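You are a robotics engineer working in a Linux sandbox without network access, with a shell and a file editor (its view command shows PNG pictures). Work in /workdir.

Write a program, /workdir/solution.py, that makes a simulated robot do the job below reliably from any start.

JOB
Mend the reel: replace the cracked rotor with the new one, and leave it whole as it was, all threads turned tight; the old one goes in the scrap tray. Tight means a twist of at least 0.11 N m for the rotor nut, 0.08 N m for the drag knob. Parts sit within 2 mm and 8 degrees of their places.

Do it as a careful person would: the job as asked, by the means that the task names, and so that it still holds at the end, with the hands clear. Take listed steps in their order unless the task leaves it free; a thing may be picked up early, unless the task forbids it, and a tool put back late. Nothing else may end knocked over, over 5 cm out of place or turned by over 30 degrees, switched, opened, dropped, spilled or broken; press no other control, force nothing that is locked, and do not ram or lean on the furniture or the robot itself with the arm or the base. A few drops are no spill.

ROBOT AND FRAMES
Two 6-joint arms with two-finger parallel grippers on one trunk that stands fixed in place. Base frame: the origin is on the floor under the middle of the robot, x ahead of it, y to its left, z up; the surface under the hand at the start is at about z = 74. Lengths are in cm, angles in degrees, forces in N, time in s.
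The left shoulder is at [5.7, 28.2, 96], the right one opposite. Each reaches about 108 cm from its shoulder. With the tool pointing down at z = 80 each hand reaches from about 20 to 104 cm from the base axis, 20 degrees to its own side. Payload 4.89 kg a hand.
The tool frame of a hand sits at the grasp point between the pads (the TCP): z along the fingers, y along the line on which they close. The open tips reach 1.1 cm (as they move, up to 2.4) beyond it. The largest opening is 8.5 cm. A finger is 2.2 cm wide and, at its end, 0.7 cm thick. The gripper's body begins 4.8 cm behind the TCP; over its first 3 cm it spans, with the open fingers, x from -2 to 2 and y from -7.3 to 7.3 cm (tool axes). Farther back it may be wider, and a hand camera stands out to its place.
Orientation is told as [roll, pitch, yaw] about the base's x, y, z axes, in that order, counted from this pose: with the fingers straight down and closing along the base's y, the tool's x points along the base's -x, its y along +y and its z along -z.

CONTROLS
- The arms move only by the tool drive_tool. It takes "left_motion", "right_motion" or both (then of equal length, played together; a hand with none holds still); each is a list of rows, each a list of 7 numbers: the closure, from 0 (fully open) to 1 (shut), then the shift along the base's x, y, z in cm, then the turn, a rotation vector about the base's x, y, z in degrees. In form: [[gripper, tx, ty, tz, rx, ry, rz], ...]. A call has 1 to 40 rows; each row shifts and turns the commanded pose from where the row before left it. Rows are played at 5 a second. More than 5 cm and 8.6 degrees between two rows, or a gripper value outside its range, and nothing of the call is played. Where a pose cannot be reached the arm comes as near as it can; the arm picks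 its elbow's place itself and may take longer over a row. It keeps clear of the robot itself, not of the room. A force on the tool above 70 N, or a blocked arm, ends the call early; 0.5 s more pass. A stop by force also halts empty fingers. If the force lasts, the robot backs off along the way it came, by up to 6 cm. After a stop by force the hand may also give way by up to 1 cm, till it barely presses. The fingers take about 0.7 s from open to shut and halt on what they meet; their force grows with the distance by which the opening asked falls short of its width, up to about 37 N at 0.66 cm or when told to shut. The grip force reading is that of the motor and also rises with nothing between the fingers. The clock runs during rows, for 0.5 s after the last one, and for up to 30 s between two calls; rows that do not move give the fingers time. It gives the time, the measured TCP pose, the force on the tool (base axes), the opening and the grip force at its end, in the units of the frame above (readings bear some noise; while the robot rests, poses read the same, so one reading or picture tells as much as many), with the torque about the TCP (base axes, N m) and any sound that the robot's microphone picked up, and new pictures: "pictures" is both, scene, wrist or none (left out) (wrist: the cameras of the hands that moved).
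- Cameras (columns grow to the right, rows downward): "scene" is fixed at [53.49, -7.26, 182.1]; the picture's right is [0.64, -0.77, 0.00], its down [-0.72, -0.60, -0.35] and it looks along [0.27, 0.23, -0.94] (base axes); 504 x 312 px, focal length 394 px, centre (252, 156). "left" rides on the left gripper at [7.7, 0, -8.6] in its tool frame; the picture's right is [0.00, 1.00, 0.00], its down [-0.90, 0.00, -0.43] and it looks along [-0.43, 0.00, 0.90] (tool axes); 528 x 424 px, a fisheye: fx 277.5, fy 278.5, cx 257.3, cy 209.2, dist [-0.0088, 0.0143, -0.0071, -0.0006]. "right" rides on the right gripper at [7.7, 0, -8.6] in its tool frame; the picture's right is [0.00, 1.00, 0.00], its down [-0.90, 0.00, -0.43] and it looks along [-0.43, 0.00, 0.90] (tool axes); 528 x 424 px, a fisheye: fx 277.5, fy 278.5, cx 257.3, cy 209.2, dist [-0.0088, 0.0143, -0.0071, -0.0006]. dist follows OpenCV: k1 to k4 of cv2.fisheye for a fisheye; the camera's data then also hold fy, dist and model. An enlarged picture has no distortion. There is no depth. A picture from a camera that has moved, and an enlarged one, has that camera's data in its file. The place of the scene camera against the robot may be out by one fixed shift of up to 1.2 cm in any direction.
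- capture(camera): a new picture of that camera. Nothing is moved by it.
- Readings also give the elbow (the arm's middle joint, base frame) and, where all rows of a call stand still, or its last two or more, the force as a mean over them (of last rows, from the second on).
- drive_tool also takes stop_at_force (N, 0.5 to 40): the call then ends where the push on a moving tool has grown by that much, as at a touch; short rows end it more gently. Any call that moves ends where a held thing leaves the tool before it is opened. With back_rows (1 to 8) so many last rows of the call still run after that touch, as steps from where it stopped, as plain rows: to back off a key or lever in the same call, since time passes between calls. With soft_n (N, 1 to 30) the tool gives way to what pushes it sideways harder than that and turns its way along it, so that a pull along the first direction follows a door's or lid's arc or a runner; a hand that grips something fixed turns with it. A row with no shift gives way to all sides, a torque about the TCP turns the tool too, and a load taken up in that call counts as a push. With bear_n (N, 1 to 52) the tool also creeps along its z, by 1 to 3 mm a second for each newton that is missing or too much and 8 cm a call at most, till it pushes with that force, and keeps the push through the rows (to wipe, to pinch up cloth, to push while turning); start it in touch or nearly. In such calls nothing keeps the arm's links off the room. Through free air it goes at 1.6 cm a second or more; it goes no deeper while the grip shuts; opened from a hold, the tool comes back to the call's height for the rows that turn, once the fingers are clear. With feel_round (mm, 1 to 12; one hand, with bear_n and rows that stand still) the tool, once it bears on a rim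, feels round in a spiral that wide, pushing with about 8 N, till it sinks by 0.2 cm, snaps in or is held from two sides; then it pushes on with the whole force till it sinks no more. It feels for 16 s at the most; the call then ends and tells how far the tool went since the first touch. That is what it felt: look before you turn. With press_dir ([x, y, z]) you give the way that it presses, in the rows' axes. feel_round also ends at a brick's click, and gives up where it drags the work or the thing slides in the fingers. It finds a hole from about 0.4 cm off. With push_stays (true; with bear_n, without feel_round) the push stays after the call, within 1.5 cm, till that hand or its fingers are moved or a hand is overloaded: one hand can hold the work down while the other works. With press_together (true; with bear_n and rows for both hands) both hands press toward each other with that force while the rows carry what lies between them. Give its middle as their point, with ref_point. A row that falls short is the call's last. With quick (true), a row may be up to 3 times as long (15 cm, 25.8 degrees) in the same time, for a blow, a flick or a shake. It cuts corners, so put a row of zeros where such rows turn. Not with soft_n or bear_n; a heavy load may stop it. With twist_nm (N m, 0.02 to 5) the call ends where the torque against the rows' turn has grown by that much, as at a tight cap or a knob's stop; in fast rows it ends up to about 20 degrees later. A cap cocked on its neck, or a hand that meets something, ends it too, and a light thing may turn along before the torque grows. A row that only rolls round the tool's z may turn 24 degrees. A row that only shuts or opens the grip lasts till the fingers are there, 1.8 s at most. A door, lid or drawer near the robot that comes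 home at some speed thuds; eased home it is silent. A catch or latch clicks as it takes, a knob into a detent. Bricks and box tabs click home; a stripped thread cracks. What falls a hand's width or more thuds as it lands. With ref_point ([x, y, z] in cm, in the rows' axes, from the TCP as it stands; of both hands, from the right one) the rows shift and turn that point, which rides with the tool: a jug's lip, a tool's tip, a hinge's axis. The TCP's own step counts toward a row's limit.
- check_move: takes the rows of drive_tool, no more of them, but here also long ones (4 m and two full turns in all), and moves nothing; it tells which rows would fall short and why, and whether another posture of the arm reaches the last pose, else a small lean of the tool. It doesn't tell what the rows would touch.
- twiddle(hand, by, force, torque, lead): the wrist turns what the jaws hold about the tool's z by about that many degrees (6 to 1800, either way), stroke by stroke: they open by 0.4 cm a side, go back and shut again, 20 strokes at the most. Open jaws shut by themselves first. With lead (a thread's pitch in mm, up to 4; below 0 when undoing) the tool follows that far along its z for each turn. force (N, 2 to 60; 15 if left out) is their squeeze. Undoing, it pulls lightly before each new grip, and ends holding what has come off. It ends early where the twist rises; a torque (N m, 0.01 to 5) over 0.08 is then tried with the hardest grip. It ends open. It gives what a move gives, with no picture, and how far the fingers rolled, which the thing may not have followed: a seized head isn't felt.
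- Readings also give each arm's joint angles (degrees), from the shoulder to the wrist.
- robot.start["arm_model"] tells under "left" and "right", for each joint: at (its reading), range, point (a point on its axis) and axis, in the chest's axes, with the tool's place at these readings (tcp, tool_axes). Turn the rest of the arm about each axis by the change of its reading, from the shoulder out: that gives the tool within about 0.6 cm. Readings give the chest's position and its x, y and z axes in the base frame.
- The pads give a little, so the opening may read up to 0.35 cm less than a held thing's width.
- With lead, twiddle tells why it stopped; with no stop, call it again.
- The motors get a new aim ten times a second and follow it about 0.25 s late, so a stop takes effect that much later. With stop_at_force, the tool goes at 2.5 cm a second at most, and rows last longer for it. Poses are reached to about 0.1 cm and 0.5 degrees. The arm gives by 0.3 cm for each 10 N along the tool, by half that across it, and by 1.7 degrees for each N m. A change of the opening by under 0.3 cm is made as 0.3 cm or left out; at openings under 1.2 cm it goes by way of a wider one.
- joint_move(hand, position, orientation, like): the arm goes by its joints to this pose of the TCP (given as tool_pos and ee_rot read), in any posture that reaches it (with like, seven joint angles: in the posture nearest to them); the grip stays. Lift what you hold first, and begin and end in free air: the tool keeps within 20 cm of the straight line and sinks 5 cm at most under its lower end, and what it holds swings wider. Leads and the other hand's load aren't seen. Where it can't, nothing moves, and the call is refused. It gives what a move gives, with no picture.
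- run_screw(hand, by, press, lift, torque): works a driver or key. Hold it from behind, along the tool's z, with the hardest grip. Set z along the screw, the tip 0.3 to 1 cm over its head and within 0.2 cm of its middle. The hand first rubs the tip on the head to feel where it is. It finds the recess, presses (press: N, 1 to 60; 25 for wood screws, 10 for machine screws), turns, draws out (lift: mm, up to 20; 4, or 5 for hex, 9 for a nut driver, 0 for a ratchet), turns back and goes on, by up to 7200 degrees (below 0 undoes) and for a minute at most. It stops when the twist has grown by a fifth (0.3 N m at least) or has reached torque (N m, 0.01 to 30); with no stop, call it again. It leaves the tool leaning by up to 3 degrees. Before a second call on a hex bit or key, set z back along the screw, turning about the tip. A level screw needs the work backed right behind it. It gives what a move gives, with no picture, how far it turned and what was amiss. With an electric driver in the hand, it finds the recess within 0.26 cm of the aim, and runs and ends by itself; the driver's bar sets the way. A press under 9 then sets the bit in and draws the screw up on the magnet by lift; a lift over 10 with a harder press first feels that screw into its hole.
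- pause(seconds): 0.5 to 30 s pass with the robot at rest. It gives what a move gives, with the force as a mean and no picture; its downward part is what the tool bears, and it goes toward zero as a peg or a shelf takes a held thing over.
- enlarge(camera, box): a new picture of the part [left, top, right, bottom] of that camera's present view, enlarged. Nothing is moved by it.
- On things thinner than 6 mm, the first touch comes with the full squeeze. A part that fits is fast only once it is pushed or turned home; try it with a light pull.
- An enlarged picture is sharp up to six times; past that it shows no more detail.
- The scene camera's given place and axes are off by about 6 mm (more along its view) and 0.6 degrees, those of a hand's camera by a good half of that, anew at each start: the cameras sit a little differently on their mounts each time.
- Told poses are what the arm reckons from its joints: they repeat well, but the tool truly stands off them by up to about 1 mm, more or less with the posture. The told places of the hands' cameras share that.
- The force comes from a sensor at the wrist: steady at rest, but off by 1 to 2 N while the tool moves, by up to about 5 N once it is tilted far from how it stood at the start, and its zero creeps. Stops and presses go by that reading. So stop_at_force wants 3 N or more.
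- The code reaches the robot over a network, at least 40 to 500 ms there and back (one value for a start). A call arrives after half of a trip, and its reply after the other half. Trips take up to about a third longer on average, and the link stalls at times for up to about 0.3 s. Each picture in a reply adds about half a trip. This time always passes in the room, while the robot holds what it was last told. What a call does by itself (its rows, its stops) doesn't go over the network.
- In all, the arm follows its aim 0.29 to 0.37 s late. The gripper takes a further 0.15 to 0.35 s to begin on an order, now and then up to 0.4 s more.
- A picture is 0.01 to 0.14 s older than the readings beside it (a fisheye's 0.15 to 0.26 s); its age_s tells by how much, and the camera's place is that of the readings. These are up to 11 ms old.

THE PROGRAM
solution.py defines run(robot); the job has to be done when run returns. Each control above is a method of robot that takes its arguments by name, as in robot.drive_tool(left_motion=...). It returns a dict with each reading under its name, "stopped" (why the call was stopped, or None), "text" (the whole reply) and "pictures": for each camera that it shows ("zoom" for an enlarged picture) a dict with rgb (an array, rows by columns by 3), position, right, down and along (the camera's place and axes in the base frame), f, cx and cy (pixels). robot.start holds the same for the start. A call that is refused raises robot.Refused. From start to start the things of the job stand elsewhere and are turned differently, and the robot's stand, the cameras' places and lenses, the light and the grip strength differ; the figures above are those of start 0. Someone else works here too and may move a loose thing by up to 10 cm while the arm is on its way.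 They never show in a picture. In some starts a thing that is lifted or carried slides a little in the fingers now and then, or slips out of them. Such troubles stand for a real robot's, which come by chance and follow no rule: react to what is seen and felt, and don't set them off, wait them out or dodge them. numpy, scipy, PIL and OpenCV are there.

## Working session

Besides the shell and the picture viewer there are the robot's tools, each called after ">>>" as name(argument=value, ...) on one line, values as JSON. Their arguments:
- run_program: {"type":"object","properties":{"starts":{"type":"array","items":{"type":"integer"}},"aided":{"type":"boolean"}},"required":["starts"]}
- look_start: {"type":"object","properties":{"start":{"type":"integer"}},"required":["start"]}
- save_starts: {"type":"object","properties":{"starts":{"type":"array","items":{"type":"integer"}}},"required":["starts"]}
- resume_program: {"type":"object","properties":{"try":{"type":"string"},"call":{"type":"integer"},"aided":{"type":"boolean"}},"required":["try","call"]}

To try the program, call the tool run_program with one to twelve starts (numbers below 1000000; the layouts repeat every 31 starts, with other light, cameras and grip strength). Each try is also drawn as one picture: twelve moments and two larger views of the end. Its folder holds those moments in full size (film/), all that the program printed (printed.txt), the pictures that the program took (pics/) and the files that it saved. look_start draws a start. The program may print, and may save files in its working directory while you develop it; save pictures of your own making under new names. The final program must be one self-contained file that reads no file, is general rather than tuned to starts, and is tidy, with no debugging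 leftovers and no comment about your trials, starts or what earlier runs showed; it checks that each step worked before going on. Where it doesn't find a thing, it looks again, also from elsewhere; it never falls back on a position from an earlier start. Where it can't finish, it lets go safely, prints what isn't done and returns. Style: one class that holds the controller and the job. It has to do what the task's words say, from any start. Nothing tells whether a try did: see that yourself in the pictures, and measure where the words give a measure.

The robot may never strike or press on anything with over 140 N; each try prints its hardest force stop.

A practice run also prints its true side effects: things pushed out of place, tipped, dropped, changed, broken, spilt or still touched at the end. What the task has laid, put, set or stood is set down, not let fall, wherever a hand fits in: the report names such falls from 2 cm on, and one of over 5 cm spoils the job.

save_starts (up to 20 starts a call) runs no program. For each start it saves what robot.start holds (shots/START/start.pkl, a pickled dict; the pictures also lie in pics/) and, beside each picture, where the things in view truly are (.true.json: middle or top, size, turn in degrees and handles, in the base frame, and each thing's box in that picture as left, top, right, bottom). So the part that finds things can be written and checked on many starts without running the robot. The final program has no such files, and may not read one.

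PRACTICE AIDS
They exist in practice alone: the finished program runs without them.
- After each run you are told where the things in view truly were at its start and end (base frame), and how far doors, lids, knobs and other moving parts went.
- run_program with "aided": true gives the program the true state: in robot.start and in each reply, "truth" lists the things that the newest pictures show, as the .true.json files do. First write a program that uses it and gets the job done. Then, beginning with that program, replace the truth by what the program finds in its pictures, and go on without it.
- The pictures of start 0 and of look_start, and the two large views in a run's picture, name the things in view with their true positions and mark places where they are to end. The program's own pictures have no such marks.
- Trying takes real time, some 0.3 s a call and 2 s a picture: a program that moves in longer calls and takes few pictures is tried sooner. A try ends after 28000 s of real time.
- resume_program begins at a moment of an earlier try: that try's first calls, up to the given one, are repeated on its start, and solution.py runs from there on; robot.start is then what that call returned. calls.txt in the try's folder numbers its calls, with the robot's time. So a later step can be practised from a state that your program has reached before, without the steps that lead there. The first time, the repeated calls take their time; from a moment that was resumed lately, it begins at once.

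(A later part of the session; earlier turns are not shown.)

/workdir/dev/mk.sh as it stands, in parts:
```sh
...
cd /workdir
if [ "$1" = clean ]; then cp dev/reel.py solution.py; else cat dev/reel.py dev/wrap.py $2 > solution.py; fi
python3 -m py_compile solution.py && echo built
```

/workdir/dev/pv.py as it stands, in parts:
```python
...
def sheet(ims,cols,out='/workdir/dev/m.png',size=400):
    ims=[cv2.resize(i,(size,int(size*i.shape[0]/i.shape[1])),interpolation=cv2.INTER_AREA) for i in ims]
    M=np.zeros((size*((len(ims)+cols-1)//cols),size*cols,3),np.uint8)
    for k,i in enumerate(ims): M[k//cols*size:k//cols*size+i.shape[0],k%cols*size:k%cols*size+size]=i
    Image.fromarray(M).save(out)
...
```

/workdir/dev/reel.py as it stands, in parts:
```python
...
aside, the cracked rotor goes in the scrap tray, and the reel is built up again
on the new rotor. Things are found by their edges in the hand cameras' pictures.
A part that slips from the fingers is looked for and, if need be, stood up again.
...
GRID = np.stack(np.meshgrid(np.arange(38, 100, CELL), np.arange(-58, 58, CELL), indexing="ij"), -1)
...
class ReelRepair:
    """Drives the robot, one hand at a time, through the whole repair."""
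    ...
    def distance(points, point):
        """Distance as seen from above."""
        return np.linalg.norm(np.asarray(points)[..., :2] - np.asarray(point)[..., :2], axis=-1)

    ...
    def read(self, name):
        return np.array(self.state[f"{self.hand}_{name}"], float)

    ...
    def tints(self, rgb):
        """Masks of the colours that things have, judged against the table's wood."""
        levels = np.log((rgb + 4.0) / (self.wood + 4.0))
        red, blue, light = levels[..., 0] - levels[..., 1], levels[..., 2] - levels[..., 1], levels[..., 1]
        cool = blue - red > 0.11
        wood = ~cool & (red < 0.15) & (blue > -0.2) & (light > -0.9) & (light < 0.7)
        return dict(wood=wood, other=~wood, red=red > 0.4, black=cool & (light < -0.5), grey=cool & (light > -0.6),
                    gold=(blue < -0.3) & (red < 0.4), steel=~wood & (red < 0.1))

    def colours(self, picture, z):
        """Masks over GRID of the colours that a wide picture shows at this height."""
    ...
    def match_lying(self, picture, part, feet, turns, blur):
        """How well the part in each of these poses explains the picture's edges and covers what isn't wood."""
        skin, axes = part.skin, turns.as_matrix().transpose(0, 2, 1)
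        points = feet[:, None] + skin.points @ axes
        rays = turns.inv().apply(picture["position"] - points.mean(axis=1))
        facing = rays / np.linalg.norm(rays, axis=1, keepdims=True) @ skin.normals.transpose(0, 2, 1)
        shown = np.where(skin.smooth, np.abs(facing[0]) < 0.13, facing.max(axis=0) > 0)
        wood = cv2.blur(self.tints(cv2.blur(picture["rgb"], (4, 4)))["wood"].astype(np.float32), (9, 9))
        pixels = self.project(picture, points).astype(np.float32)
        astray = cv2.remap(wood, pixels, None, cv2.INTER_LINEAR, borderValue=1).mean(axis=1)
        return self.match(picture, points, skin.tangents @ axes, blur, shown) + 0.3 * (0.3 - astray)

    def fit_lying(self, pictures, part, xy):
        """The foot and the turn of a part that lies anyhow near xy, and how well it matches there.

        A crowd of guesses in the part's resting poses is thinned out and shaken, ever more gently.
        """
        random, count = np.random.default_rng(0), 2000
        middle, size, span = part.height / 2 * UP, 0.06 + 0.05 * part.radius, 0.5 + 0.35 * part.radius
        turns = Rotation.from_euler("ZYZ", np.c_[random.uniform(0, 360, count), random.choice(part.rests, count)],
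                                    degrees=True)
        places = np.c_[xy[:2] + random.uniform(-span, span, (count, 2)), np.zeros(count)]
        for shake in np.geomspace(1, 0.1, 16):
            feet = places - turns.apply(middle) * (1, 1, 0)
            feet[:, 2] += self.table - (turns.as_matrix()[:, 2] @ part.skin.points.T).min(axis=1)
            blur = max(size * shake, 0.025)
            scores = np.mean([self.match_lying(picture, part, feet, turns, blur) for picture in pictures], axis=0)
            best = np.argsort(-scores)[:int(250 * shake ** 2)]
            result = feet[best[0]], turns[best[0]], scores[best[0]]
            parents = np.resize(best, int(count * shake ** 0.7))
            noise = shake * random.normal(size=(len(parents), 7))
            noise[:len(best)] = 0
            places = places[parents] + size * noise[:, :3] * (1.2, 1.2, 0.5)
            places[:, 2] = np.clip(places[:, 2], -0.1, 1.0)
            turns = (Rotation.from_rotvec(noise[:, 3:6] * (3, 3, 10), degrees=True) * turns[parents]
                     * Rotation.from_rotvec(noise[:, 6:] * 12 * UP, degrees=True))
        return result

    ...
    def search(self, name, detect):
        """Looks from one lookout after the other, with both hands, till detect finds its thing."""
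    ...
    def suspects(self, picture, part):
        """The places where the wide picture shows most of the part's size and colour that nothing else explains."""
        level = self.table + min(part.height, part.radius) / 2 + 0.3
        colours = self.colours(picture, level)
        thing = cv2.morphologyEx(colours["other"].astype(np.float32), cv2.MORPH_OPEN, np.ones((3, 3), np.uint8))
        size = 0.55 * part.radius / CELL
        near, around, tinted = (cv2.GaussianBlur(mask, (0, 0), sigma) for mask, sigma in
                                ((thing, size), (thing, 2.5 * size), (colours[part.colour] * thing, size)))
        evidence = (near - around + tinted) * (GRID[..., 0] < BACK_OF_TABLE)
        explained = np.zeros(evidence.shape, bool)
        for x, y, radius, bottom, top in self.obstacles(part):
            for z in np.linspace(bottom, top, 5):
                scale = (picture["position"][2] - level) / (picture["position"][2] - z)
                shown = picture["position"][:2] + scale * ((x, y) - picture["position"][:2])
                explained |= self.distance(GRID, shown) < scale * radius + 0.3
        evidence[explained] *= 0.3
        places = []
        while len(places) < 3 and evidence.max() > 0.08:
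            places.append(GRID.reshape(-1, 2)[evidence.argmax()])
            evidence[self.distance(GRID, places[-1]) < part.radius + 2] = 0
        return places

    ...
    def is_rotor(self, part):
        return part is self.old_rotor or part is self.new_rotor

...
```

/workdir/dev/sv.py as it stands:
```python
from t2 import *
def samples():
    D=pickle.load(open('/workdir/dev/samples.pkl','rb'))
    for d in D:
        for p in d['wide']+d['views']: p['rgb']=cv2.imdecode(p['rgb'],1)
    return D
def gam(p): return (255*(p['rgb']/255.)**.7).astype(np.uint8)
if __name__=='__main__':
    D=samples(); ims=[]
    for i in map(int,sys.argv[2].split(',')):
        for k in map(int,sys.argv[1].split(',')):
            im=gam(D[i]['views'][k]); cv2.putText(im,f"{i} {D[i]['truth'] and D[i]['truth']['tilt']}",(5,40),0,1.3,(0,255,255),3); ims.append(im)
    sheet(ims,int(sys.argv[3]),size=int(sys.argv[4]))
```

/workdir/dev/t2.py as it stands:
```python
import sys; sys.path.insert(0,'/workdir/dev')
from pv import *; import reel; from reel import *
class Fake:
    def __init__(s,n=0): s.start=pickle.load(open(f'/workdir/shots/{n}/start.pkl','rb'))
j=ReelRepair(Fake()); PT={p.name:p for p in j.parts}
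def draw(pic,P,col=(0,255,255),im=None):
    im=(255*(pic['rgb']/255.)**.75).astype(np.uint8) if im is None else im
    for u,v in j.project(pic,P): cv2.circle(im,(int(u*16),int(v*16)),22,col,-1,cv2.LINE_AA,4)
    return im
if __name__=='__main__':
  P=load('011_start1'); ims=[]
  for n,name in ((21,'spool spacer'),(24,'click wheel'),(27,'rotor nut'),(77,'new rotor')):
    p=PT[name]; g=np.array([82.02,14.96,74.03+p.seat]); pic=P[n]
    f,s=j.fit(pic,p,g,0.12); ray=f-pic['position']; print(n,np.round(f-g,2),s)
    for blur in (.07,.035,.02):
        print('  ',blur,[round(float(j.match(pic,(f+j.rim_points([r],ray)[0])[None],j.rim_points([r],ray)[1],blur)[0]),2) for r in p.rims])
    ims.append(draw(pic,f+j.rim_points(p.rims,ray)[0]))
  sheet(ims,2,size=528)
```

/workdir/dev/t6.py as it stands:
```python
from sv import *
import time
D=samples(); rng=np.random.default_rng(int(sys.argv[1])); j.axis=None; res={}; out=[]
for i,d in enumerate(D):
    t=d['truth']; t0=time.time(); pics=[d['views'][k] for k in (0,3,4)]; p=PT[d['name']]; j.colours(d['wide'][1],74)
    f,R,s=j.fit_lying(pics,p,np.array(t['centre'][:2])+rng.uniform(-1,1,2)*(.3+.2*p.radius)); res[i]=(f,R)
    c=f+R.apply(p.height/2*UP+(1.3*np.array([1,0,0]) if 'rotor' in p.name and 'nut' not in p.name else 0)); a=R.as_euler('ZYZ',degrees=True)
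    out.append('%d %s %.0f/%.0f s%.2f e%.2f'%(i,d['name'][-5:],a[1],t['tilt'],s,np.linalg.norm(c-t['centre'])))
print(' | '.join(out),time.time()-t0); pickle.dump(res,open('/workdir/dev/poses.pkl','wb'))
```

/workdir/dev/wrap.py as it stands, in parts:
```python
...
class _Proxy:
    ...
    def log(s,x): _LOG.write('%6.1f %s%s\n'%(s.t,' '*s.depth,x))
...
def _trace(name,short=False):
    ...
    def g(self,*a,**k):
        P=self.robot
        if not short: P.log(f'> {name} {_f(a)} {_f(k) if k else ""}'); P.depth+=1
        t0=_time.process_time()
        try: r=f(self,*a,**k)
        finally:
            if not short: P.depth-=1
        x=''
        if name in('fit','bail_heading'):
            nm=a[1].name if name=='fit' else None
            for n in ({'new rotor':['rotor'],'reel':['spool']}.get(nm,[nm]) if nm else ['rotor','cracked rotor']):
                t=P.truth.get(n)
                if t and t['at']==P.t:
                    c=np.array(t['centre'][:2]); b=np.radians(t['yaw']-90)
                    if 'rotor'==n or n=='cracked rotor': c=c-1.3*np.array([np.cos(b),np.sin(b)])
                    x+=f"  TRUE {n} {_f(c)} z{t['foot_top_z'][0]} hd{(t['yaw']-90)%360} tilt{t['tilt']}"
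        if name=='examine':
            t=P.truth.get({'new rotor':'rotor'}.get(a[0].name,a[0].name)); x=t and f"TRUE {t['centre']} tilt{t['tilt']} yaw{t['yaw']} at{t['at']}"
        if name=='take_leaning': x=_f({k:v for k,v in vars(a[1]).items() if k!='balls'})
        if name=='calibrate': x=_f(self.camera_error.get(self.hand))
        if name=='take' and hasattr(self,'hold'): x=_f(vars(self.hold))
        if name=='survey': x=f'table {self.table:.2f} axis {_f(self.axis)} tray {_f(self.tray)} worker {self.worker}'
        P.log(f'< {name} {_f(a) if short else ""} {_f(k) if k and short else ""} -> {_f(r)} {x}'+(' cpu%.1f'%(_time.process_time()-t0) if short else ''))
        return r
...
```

View /workdir/dev/m.png

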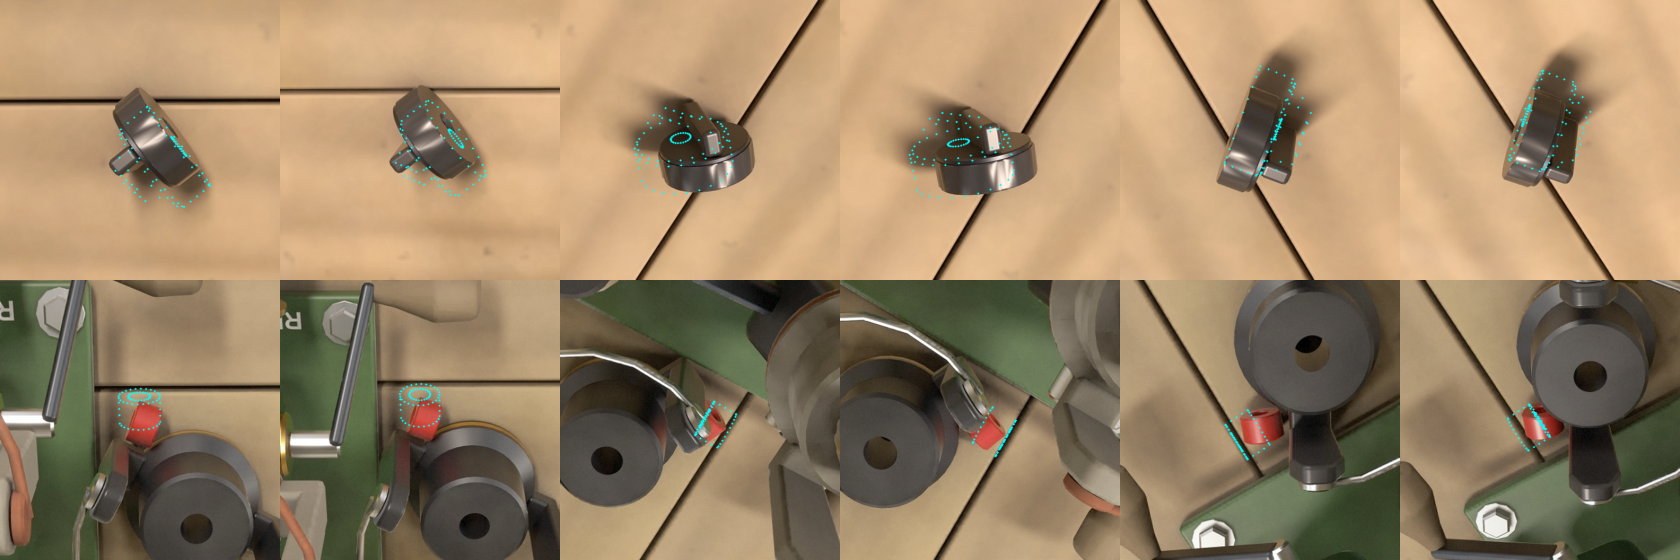

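```bash
cd /workdir; python3 - <<'E'
s=open('dev/reel.py').read()
s=s.replace('''        wood = ~cool & (red < 0.15) & (blue > -0.2) & (light > -0.9) & (light < 0.7)
        return dict(wood=wood, other=~wood, red=red > 0.4,''','''        brown = ~cool & (red < 0.15) & (blue > -0.2) & (light < 0.7)
        wood = brown & (light > -0.9)
        return dict(wood=wood, brown=brown, red=red > 0.4,''')
s=s.replace('''        wood = cv2.blur(self.tints(cv2.blur(picture["rgb"], (4, 4)))["wood"].astype(np.float32), (9, 9))
''','''        brown = cv2.blur(self.tints(cv2.blur(picture["rgb"], (4, 4)))["brown"].astype(np.float32), (9, 9))
''').replace("cv2.remap(wood, pixels, None, cv2.INTER_LINEAR, borderValue=1)","cv2.remap(brown, pixels, None, cv2.INTER_LINEAR, borderValue=1)")
s=s.replace("+ 0.3 * (0.3 - astray)","+ 0.6 * (0.4 - astray)")
s=s.replace('colours["other"].astype(np.float32)','(colours["seen"] & ~colours["brown"]).astype(np.float32)')
open('dev/reel.py','w').write(s)
E
cd dev; python3 - <<'E'
from sv import *
D=samples(); ims=[]
for i in (33,19,3,9,12,18,5,13,20,10,7,14,26,32,11,1):
    j.colours(D[i]['wide'][1],74)
    for k in (0,4):
        p=D[i]['views'][k]; im=gam(p); m=~j.tints(cv2.blur(p['rgb'],(4,4)))['brown']; im[m]=im[m]//2+np.array([0,100,100],np.uint8); ims.append(im)
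sheet(ims,8,size=190)
E
export OMP_NUM_THREADS=1; python3 -W ignore t6.py 1 & python3 -W ignore t6.py 2; wait
```

```text
0 spool 89/90 s0.45 e0.14 | 1  knob 141/143 s0.56 e0.12 | 2 spool 91/90 s0.46 e0.06 | 3  knob 142/143 s0.50 e0.12 | 4 spool 92/90 s0.42 e0.48 | 5 wheel 14/180 s0.49 e0.25 | 6 r nut 6/180 s0.72 e0.29 | 7 rotor 96/99 s0.42 e0.20 | 8 pacer 84/90 s0.61 e0.13 | 9  knob 142/143 s0.50 e0.09 | 10 spool 82/83 s0.40 e0.18 | 11 pacer 94/90 s0.52 e0.12 | 12 wheel 93/90 s0.28 e0.22 | 13 r nut 89/90 s0.45 e0.21 | 14 rotor 98/99 s0.49 e0.08 | 15 rotor 69/66 s0.47 e0.13 | 16 spool 90/90 s0.39 e0.24 | 17 pacer 84/90 s0.62 e0.09 | 18 wheel 86/90 s0.34 e0.21 | 19  knob 90/90 s0.40 e0.21 | 20 spool 90/90 s0.45 e0.14 | 21 wheel 9/180 s0.49 e0.18 | 22  knob 142/143 s0.44 e0.08 | 23 spool 90/90 s0.40 e0.21 | 24 pacer 3/180 s0.89 e0.09 | 25 r nut 2/180 s0.76 e0.13 | 26 rotor 68/66 s0.51 e0.06 | 27 rotor 98/99 s0.41 e0.16 | 28  knob 177/180 s0.49 e0.05 | 29 pacer 2/180 s0.90 e0.08 | 30 r nut 2/180 s0.78 e0.09 | 31 rotor 96/99 s0.47 e0.06 | 32 rotor 85/84 s0.36 e0.14 | 33  knob 88/90 s0.30 e0.09 | 34 spool 91/90 s0.40 e0.13 | 35 pacer 89/90 s0.69 e0.02 | 36 rotor 68/66 s0.37 e0.10 | 37  knob 107/107 s0.39 e0.11 | 38 spool 90/90 s0.45 e0.09 | 39 r nut 1/180 s0.59 e0.09 | 40 rotor 68/66 s0.52 e0.14 | 41 rotor 97/99 s0.41 e0.07 | 42 spool 90/90 s0.38 e0.13 4.899308443069458
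0 spool 88/90 s0.45 e0.09 | 1  knob 141/143 s0.56 e0.11 | 2 spool 91/90 s0.46 e0.05 | 3  knob 142/143 s0.50 e0.11 | 4 spool 92/90 s0.42 e0.31 | 5 wheel 14/180 s0.50 e0.36 | 6 r nut 4/180 s0.72 e0.31 | 7 rotor 96/99 s0.43 e0.18 | 8 pacer 84/90 s0.61 e0.15 | 9  knob 142/143 s0.49 e0.09 | 10 spool 83/83 s0.41 e0.22 | 11 pacer 86/90 s0.52 e0.13 | 12 wheel 87/90 s0.28 e0.18 | 13 r nut 89/90 s0.45 e0.21 | 14 rotor 98/99 s0.48 e0.08 | 15 rotor 69/66 s0.47 e0.14 | 16 spool 90/90 s0.39 e0.22 | 17 pacer 84/90 s0.62 e0.09 | 18 wheel 86/90 s0.33 e0.21 | 19  knob 90/90 s0.40 e0.20 | 20 spool 90/90 s0.44 e0.15 | 21 wheel 4/180 s0.49 e0.21 | 22  knob 142/143 s0.45 e0.06 | 23 spool 89/90 s0.40 e0.21 | 24 pacer 3/180 s0.90 e0.10 | 25 r nut 3/180 s0.76 e0.13 | 26 rotor 68/66 s0.51 e0.06 | 27 rotor 97/99 s0.42 e0.10 | 28  knob 176/180 s0.49 e0.05 | 29 pacer 2/180 s0.90 e0.07 | 30 r nut 2/180 s0.78 e0.09 | 31 rotor 96/99 s0.47 e0.06 | 32 rotor 85/84 s0.36 e0.14 | 33  knob 87/90 s0.30 e0.10 | 34 spool 91/90 s0.39 e0.17 | 35 pacer 91/90 s0.69 e0.04 | 36 rotor 68/66 s0.37 e0.09 | 37  knob 107/107 s0.40 e0.10 | 38 spool 90/90 s0.45 e0.11 | 39 r nut 1/180 s0.59 e0.11 | 40 rotor 68/66 s0.51 e0.14 | 41 rotor 97/99 s0.41 e0.09 | 42 spool 90/90 s0.38 e0.21 4.974121570587158
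```

View /workdir/dev/m.png

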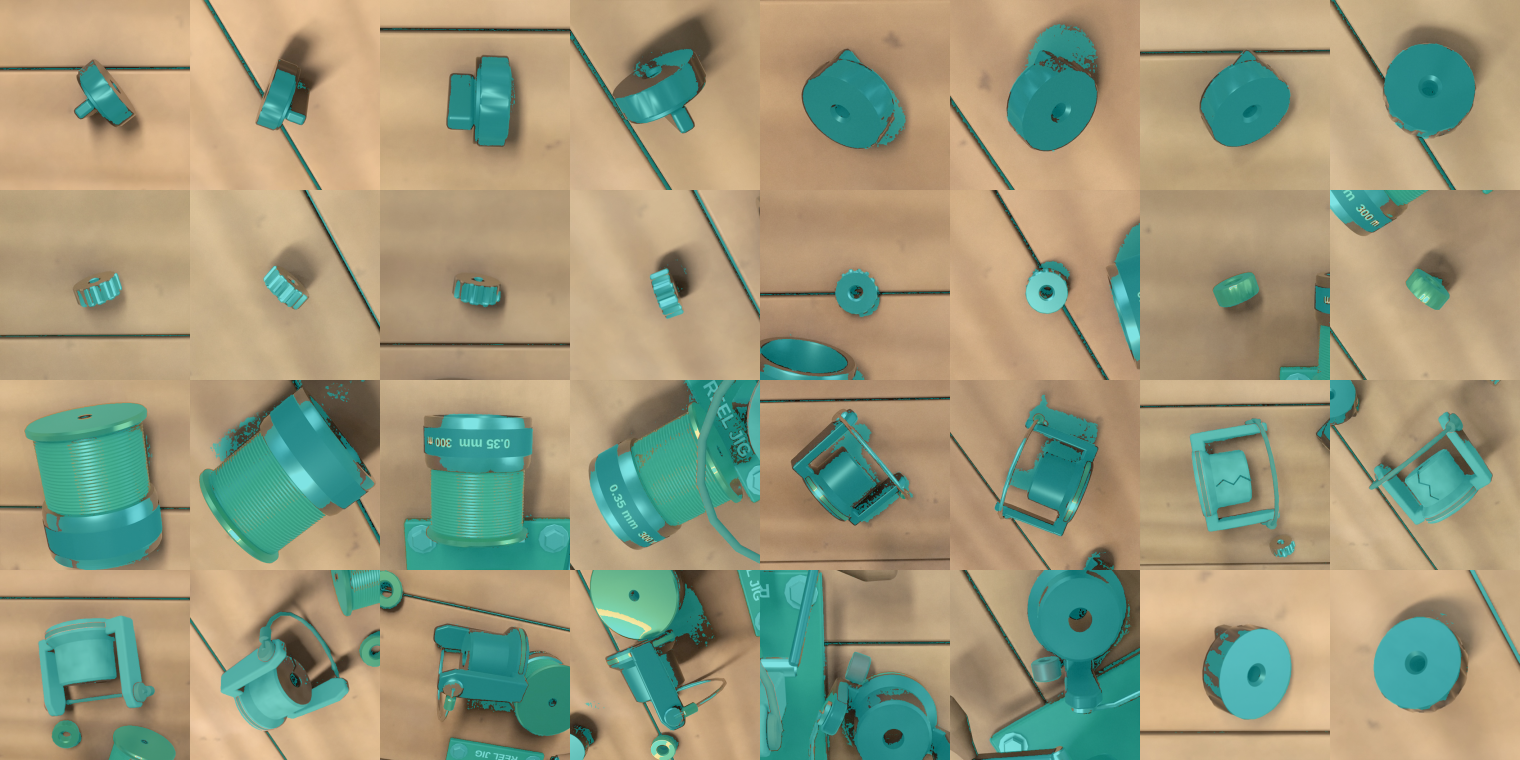

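```bash
cd /workdir; python3 - <<'E'
s=open('dev/reel.py').read()
s=s.replace('''            best = np.argsort(-scores)[:int(250 * shake ** 2)]
''','''            best = np.argsort(0.08 * places[:, 2] - scores)[:int(250 * shake ** 2)]
''').replace("np.clip(places[:, 2], -0.1, 1.0)","np.clip(places[:, 2], 0, 1)")
open('dev/reel.py','w').write(s)
E
cd dev; cat > t8.py <<'E'
from sv import *
import re
def setup(d):
    L=open(f"/workdir/runs/{d['run'].split('/')[-1]}/log.txt").read(); m=re.search(r'axis (\[.*?\]) tray (\[.*?\]) worker (\w+)',L)
    j.axis=np.array(eval(m[1])); j.tray=np.array(eval(m[2])); j.worker=j.hand=m[3]; j.old_rotor.home=180.
    T={}
    for w in d['wide']: T.update(w['truth'])
    for p in j.parts:
        t=T.get({'new rotor':'rotor'}.get(p.name,p.name)); p.place=None; p.on_reel=False
        if t and p.name!=d['name']:
            c=np.array(t['centre'][:2])
            if j.is_rotor(p) and t['tilt']<5: b=np.radians(t['yaw']-90); c=c-1.3*np.array([np.cos(b),np.sin(b)])
            p.place=np.r_[c,t['foot_top_z'][0]]; p.on_reel=p.place[2]>80
if __name__=='__main__':
  import inspect,textwrap
  src=textwrap.dedent(inspect.getsource(ReelRepair.suspects)).replace("places.append(GRID.reshape(-1, 2)[evidence.argmax()])","places.append(np.r_[GRID.reshape(-1, 2)[evidence.argmax()],evidence.max()])")
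  exec(src,reel.__dict__)
  for i,d in enumerate(samples()):
    setup(d); c=d['truth']['centre']; out=[]
    for w in d['wide']:
        seen=j.colours(w,75)['seen'][j.distance(GRID,c)<.3].any()
        out.append(('seen ' if seen else 'UNSEEN ')+' '.join(('*%.1f:%.2f'%(j.distance(q,c),q[2]) if j.distance(q,c)<PT[d['name']].radius+.5 else '(%.0f,%.0f):%.2f'%tuple(q)) for q in reel.suspects(j,w,PT[d['name']])))
    print(i,d['name'][-5:],' | '.join(out))
E
python3 t8.py
```

```text
0 spool seen *1.5:0.92 (68,12):0.50 (65,22):0.09 | seen *0.9:0.79 (69,13):0.33 (66,21):0.09
1  knob UNSEEN (46,49):0.45 (56,58):0.40 (52,55):0.40 | seen *0.4:0.67 (57,42):0.09
2 spool seen *1.3:0.59 (48,48):0.45 (64,17):0.42 | seen *1.5:0.72 (70,50):0.50 (64,16):0.46
3  knob seen *0.3:1.24 (86,30):0.39 (70,-9):0.37 | seen *0.3:1.26 (62,51):0.40 (64,55):0.21
4 spool seen *0.7:0.55 (70,-9):0.43 (81,48):0.41 | seen *1.9:0.63 (85,46):0.50 (82,-12):0.32
5 wheel seen (59,55):1.32 *0.3:1.29 (56,52):1.22 | seen (80,51):1.34 *0.3:1.32 (80,48):1.28
6 r nut seen *0.1:1.16 (78,51):0.41 (71,48):0.36 | seen *0.1:1.11 (66,29):0.35 (66,18):0.22
7 rotor seen *0.6:0.48 (74,5):0.48 (67,3):0.25 | seen *0.8:0.58 (61,58):0.35 (57,52):0.13
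8 pacer seen *0.2:1.30 (50,24):0.41 (50,18):0.35 | seen *0.2:1.37 (50,-3):0.11
9  knob seen *0.4:1.27 | seen *0.3:1.25
10 spool seen *1.3:0.50 (75,-31):0.44 (53,12):0.18 | seen *2.4:0.68 *2.5:0.34 (75,-31):0.31
11 pacer UNSEEN (88,-33):1.25 (74,-30):1.18 (75,-32):1.17 | seen (74,-17):0.49 (87,-30):0.39 (74,-25):0.37
12 wheel seen *0.4:1.00 (74,8):0.67 (52,12):0.63 | seen *0.4:0.99 (51,12):0.56 (75,-33):0.46
13 r nut UNSEEN (64,6):0.18 (52,10):0.17 | seen *0.1:1.15 (86,-33):0.35 (73,7):0.34
14 rotor seen *0.8:0.57 (63,3):0.10 | seen *1.0:0.61 (52,6):0.08
15 rotor seen *1.1:0.58 (76,8):0.48 (72,1):0.22 | seen *1.6:0.76 (72,3):0.48 (76,9):0.18
16 spool seen *1.6:0.61 (68,4):0.26 (72,31):0.15 | seen *1.6:0.63 (78,-16):0.34 (68,4):0.25
17 pacer seen *0.0:1.42 (77,-16):1.22 (80,-15):0.78 | seen *0.0:1.38 (78,-16):1.28 (77,-18):0.98
18 wheel seen *0.4:0.85 (68,3):0.53 (54,23):0.45 | seen *0.4:0.99 (68,4):0.65 (54,23):0.45
19  knob seen *0.7:0.82 (72,26):0.43 (40,39):0.37 | seen *0.7:0.95
20 spool seen *0.5:0.74 (82,4):0.27 (73,9):0.22 | seen *0.9:0.74 (73,8):0.38 (72,-3):0.22
21 wheel seen (40,-14):1.28 (38,14):1.24 (39,10):1.21 | seen *0.1:1.27 (72,8):1.24 (68,3):0.60
22  knob UNSEEN (72,38):0.41 (70,-10):0.32 (68,-24):0.27 | seen *0.5:1.28
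23 spool seen *1.3:0.86 (68,8):0.42 (67,-21):0.29 | seen *0.5:0.78 (69,10):0.26 (70,-10):0.23
24 pacer seen (70,-11):1.21 (68,-24):1.15 (67,-22):1.05 | seen *0.2:1.40 (44,16):0.49 (45,37):0.41
25 r nut seen *0.1:1.19 (64,12):0.92 (62,8):0.58 | seen *0.2:1.11 (63,12):0.66 (70,-11):0.42
26 rotor seen *0.9:0.68 (61,10):0.21 (61,1):0.10 | seen *1.2:0.74 (60,10):0.12 (61,2):0.10
27 rotor UNSEEN (68,10):0.36 *3.2:0.33 (62,7):0.21 | seen *0.8:0.54 (68,8):0.39 (77,10):0.24
28  knob seen *0.4:1.34 (64,23):0.43 (77,8):0.33 | seen *0.2:1.35 (65,25):0.41 (62,22):0.24
29 pacer seen *0.2:1.41 (65,28):0.13 (74,7):0.12 | seen *0.2:1.43 (62,20):0.12 (65,26):0.12
30 r nut seen *0.4:1.13 (70,5):0.39 (72,10):0.38 | seen *0.4:1.14 (75,8):0.38 (72,10):0.37
31 rotor seen *1.5:0.58 | seen *1.3:0.62 (56,-3):0.09
32 rotor seen *5.3:0.71 *2.8:0.27 (56,-3):0.22 | seen *2.0:0.69 (76,6):0.48 (69,-28):0.26
33  knob seen *0.2:0.74 (75,41):0.37 (76,-28):0.34 | seen *0.3:0.62 (78,44):0.40 (75,41):0.36
34 spool seen *2.5:0.70 *2.4:0.37 (77,42):0.12 | seen *2.1:0.77 (76,-29):0.51 *2.7:0.34
35 pacer seen *0.2:1.36 (75,-29):1.19 (77,-32):1.14 | seen *0.2:1.41 (63,4):0.13 (63,2):0.10
36 rotor UNSEEN (62,2):0.33 (69,4):0.25 | seen *1.3:0.61 (62,4):0.35 (83,11):0.31
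37  knob seen *0.3:1.21 (66,-25):0.44 (69,1):0.39 | seen *0.6:1.10
38 spool seen *1.0:0.76 (65,-22):0.51 (60,6):0.34 | seen *1.1:0.82 (60,5):0.45 (64,-22):0.39
39 r nut seen *0.3:1.20 (53,2):0.51 (54,6):0.48 | seen *0.3:1.15 (66,49):0.36 (64,-25):0.30
40 rotor seen *1.2:0.60 (76,4):0.49 (54,5):0.30 | seen *1.6:0.71 (76,6):0.50 (80,13):0.29
41 rotor seen *1.1:0.58 (60,6):0.36 (53,-6):0.20 | seen *1.3:0.58 (60,5):0.42 (53,7):0.22
42 spool seen *2.8:0.58 *2.0:0.42 | seen *1.4:0.61 (80,58):0.47 (78,-11):0.35
```

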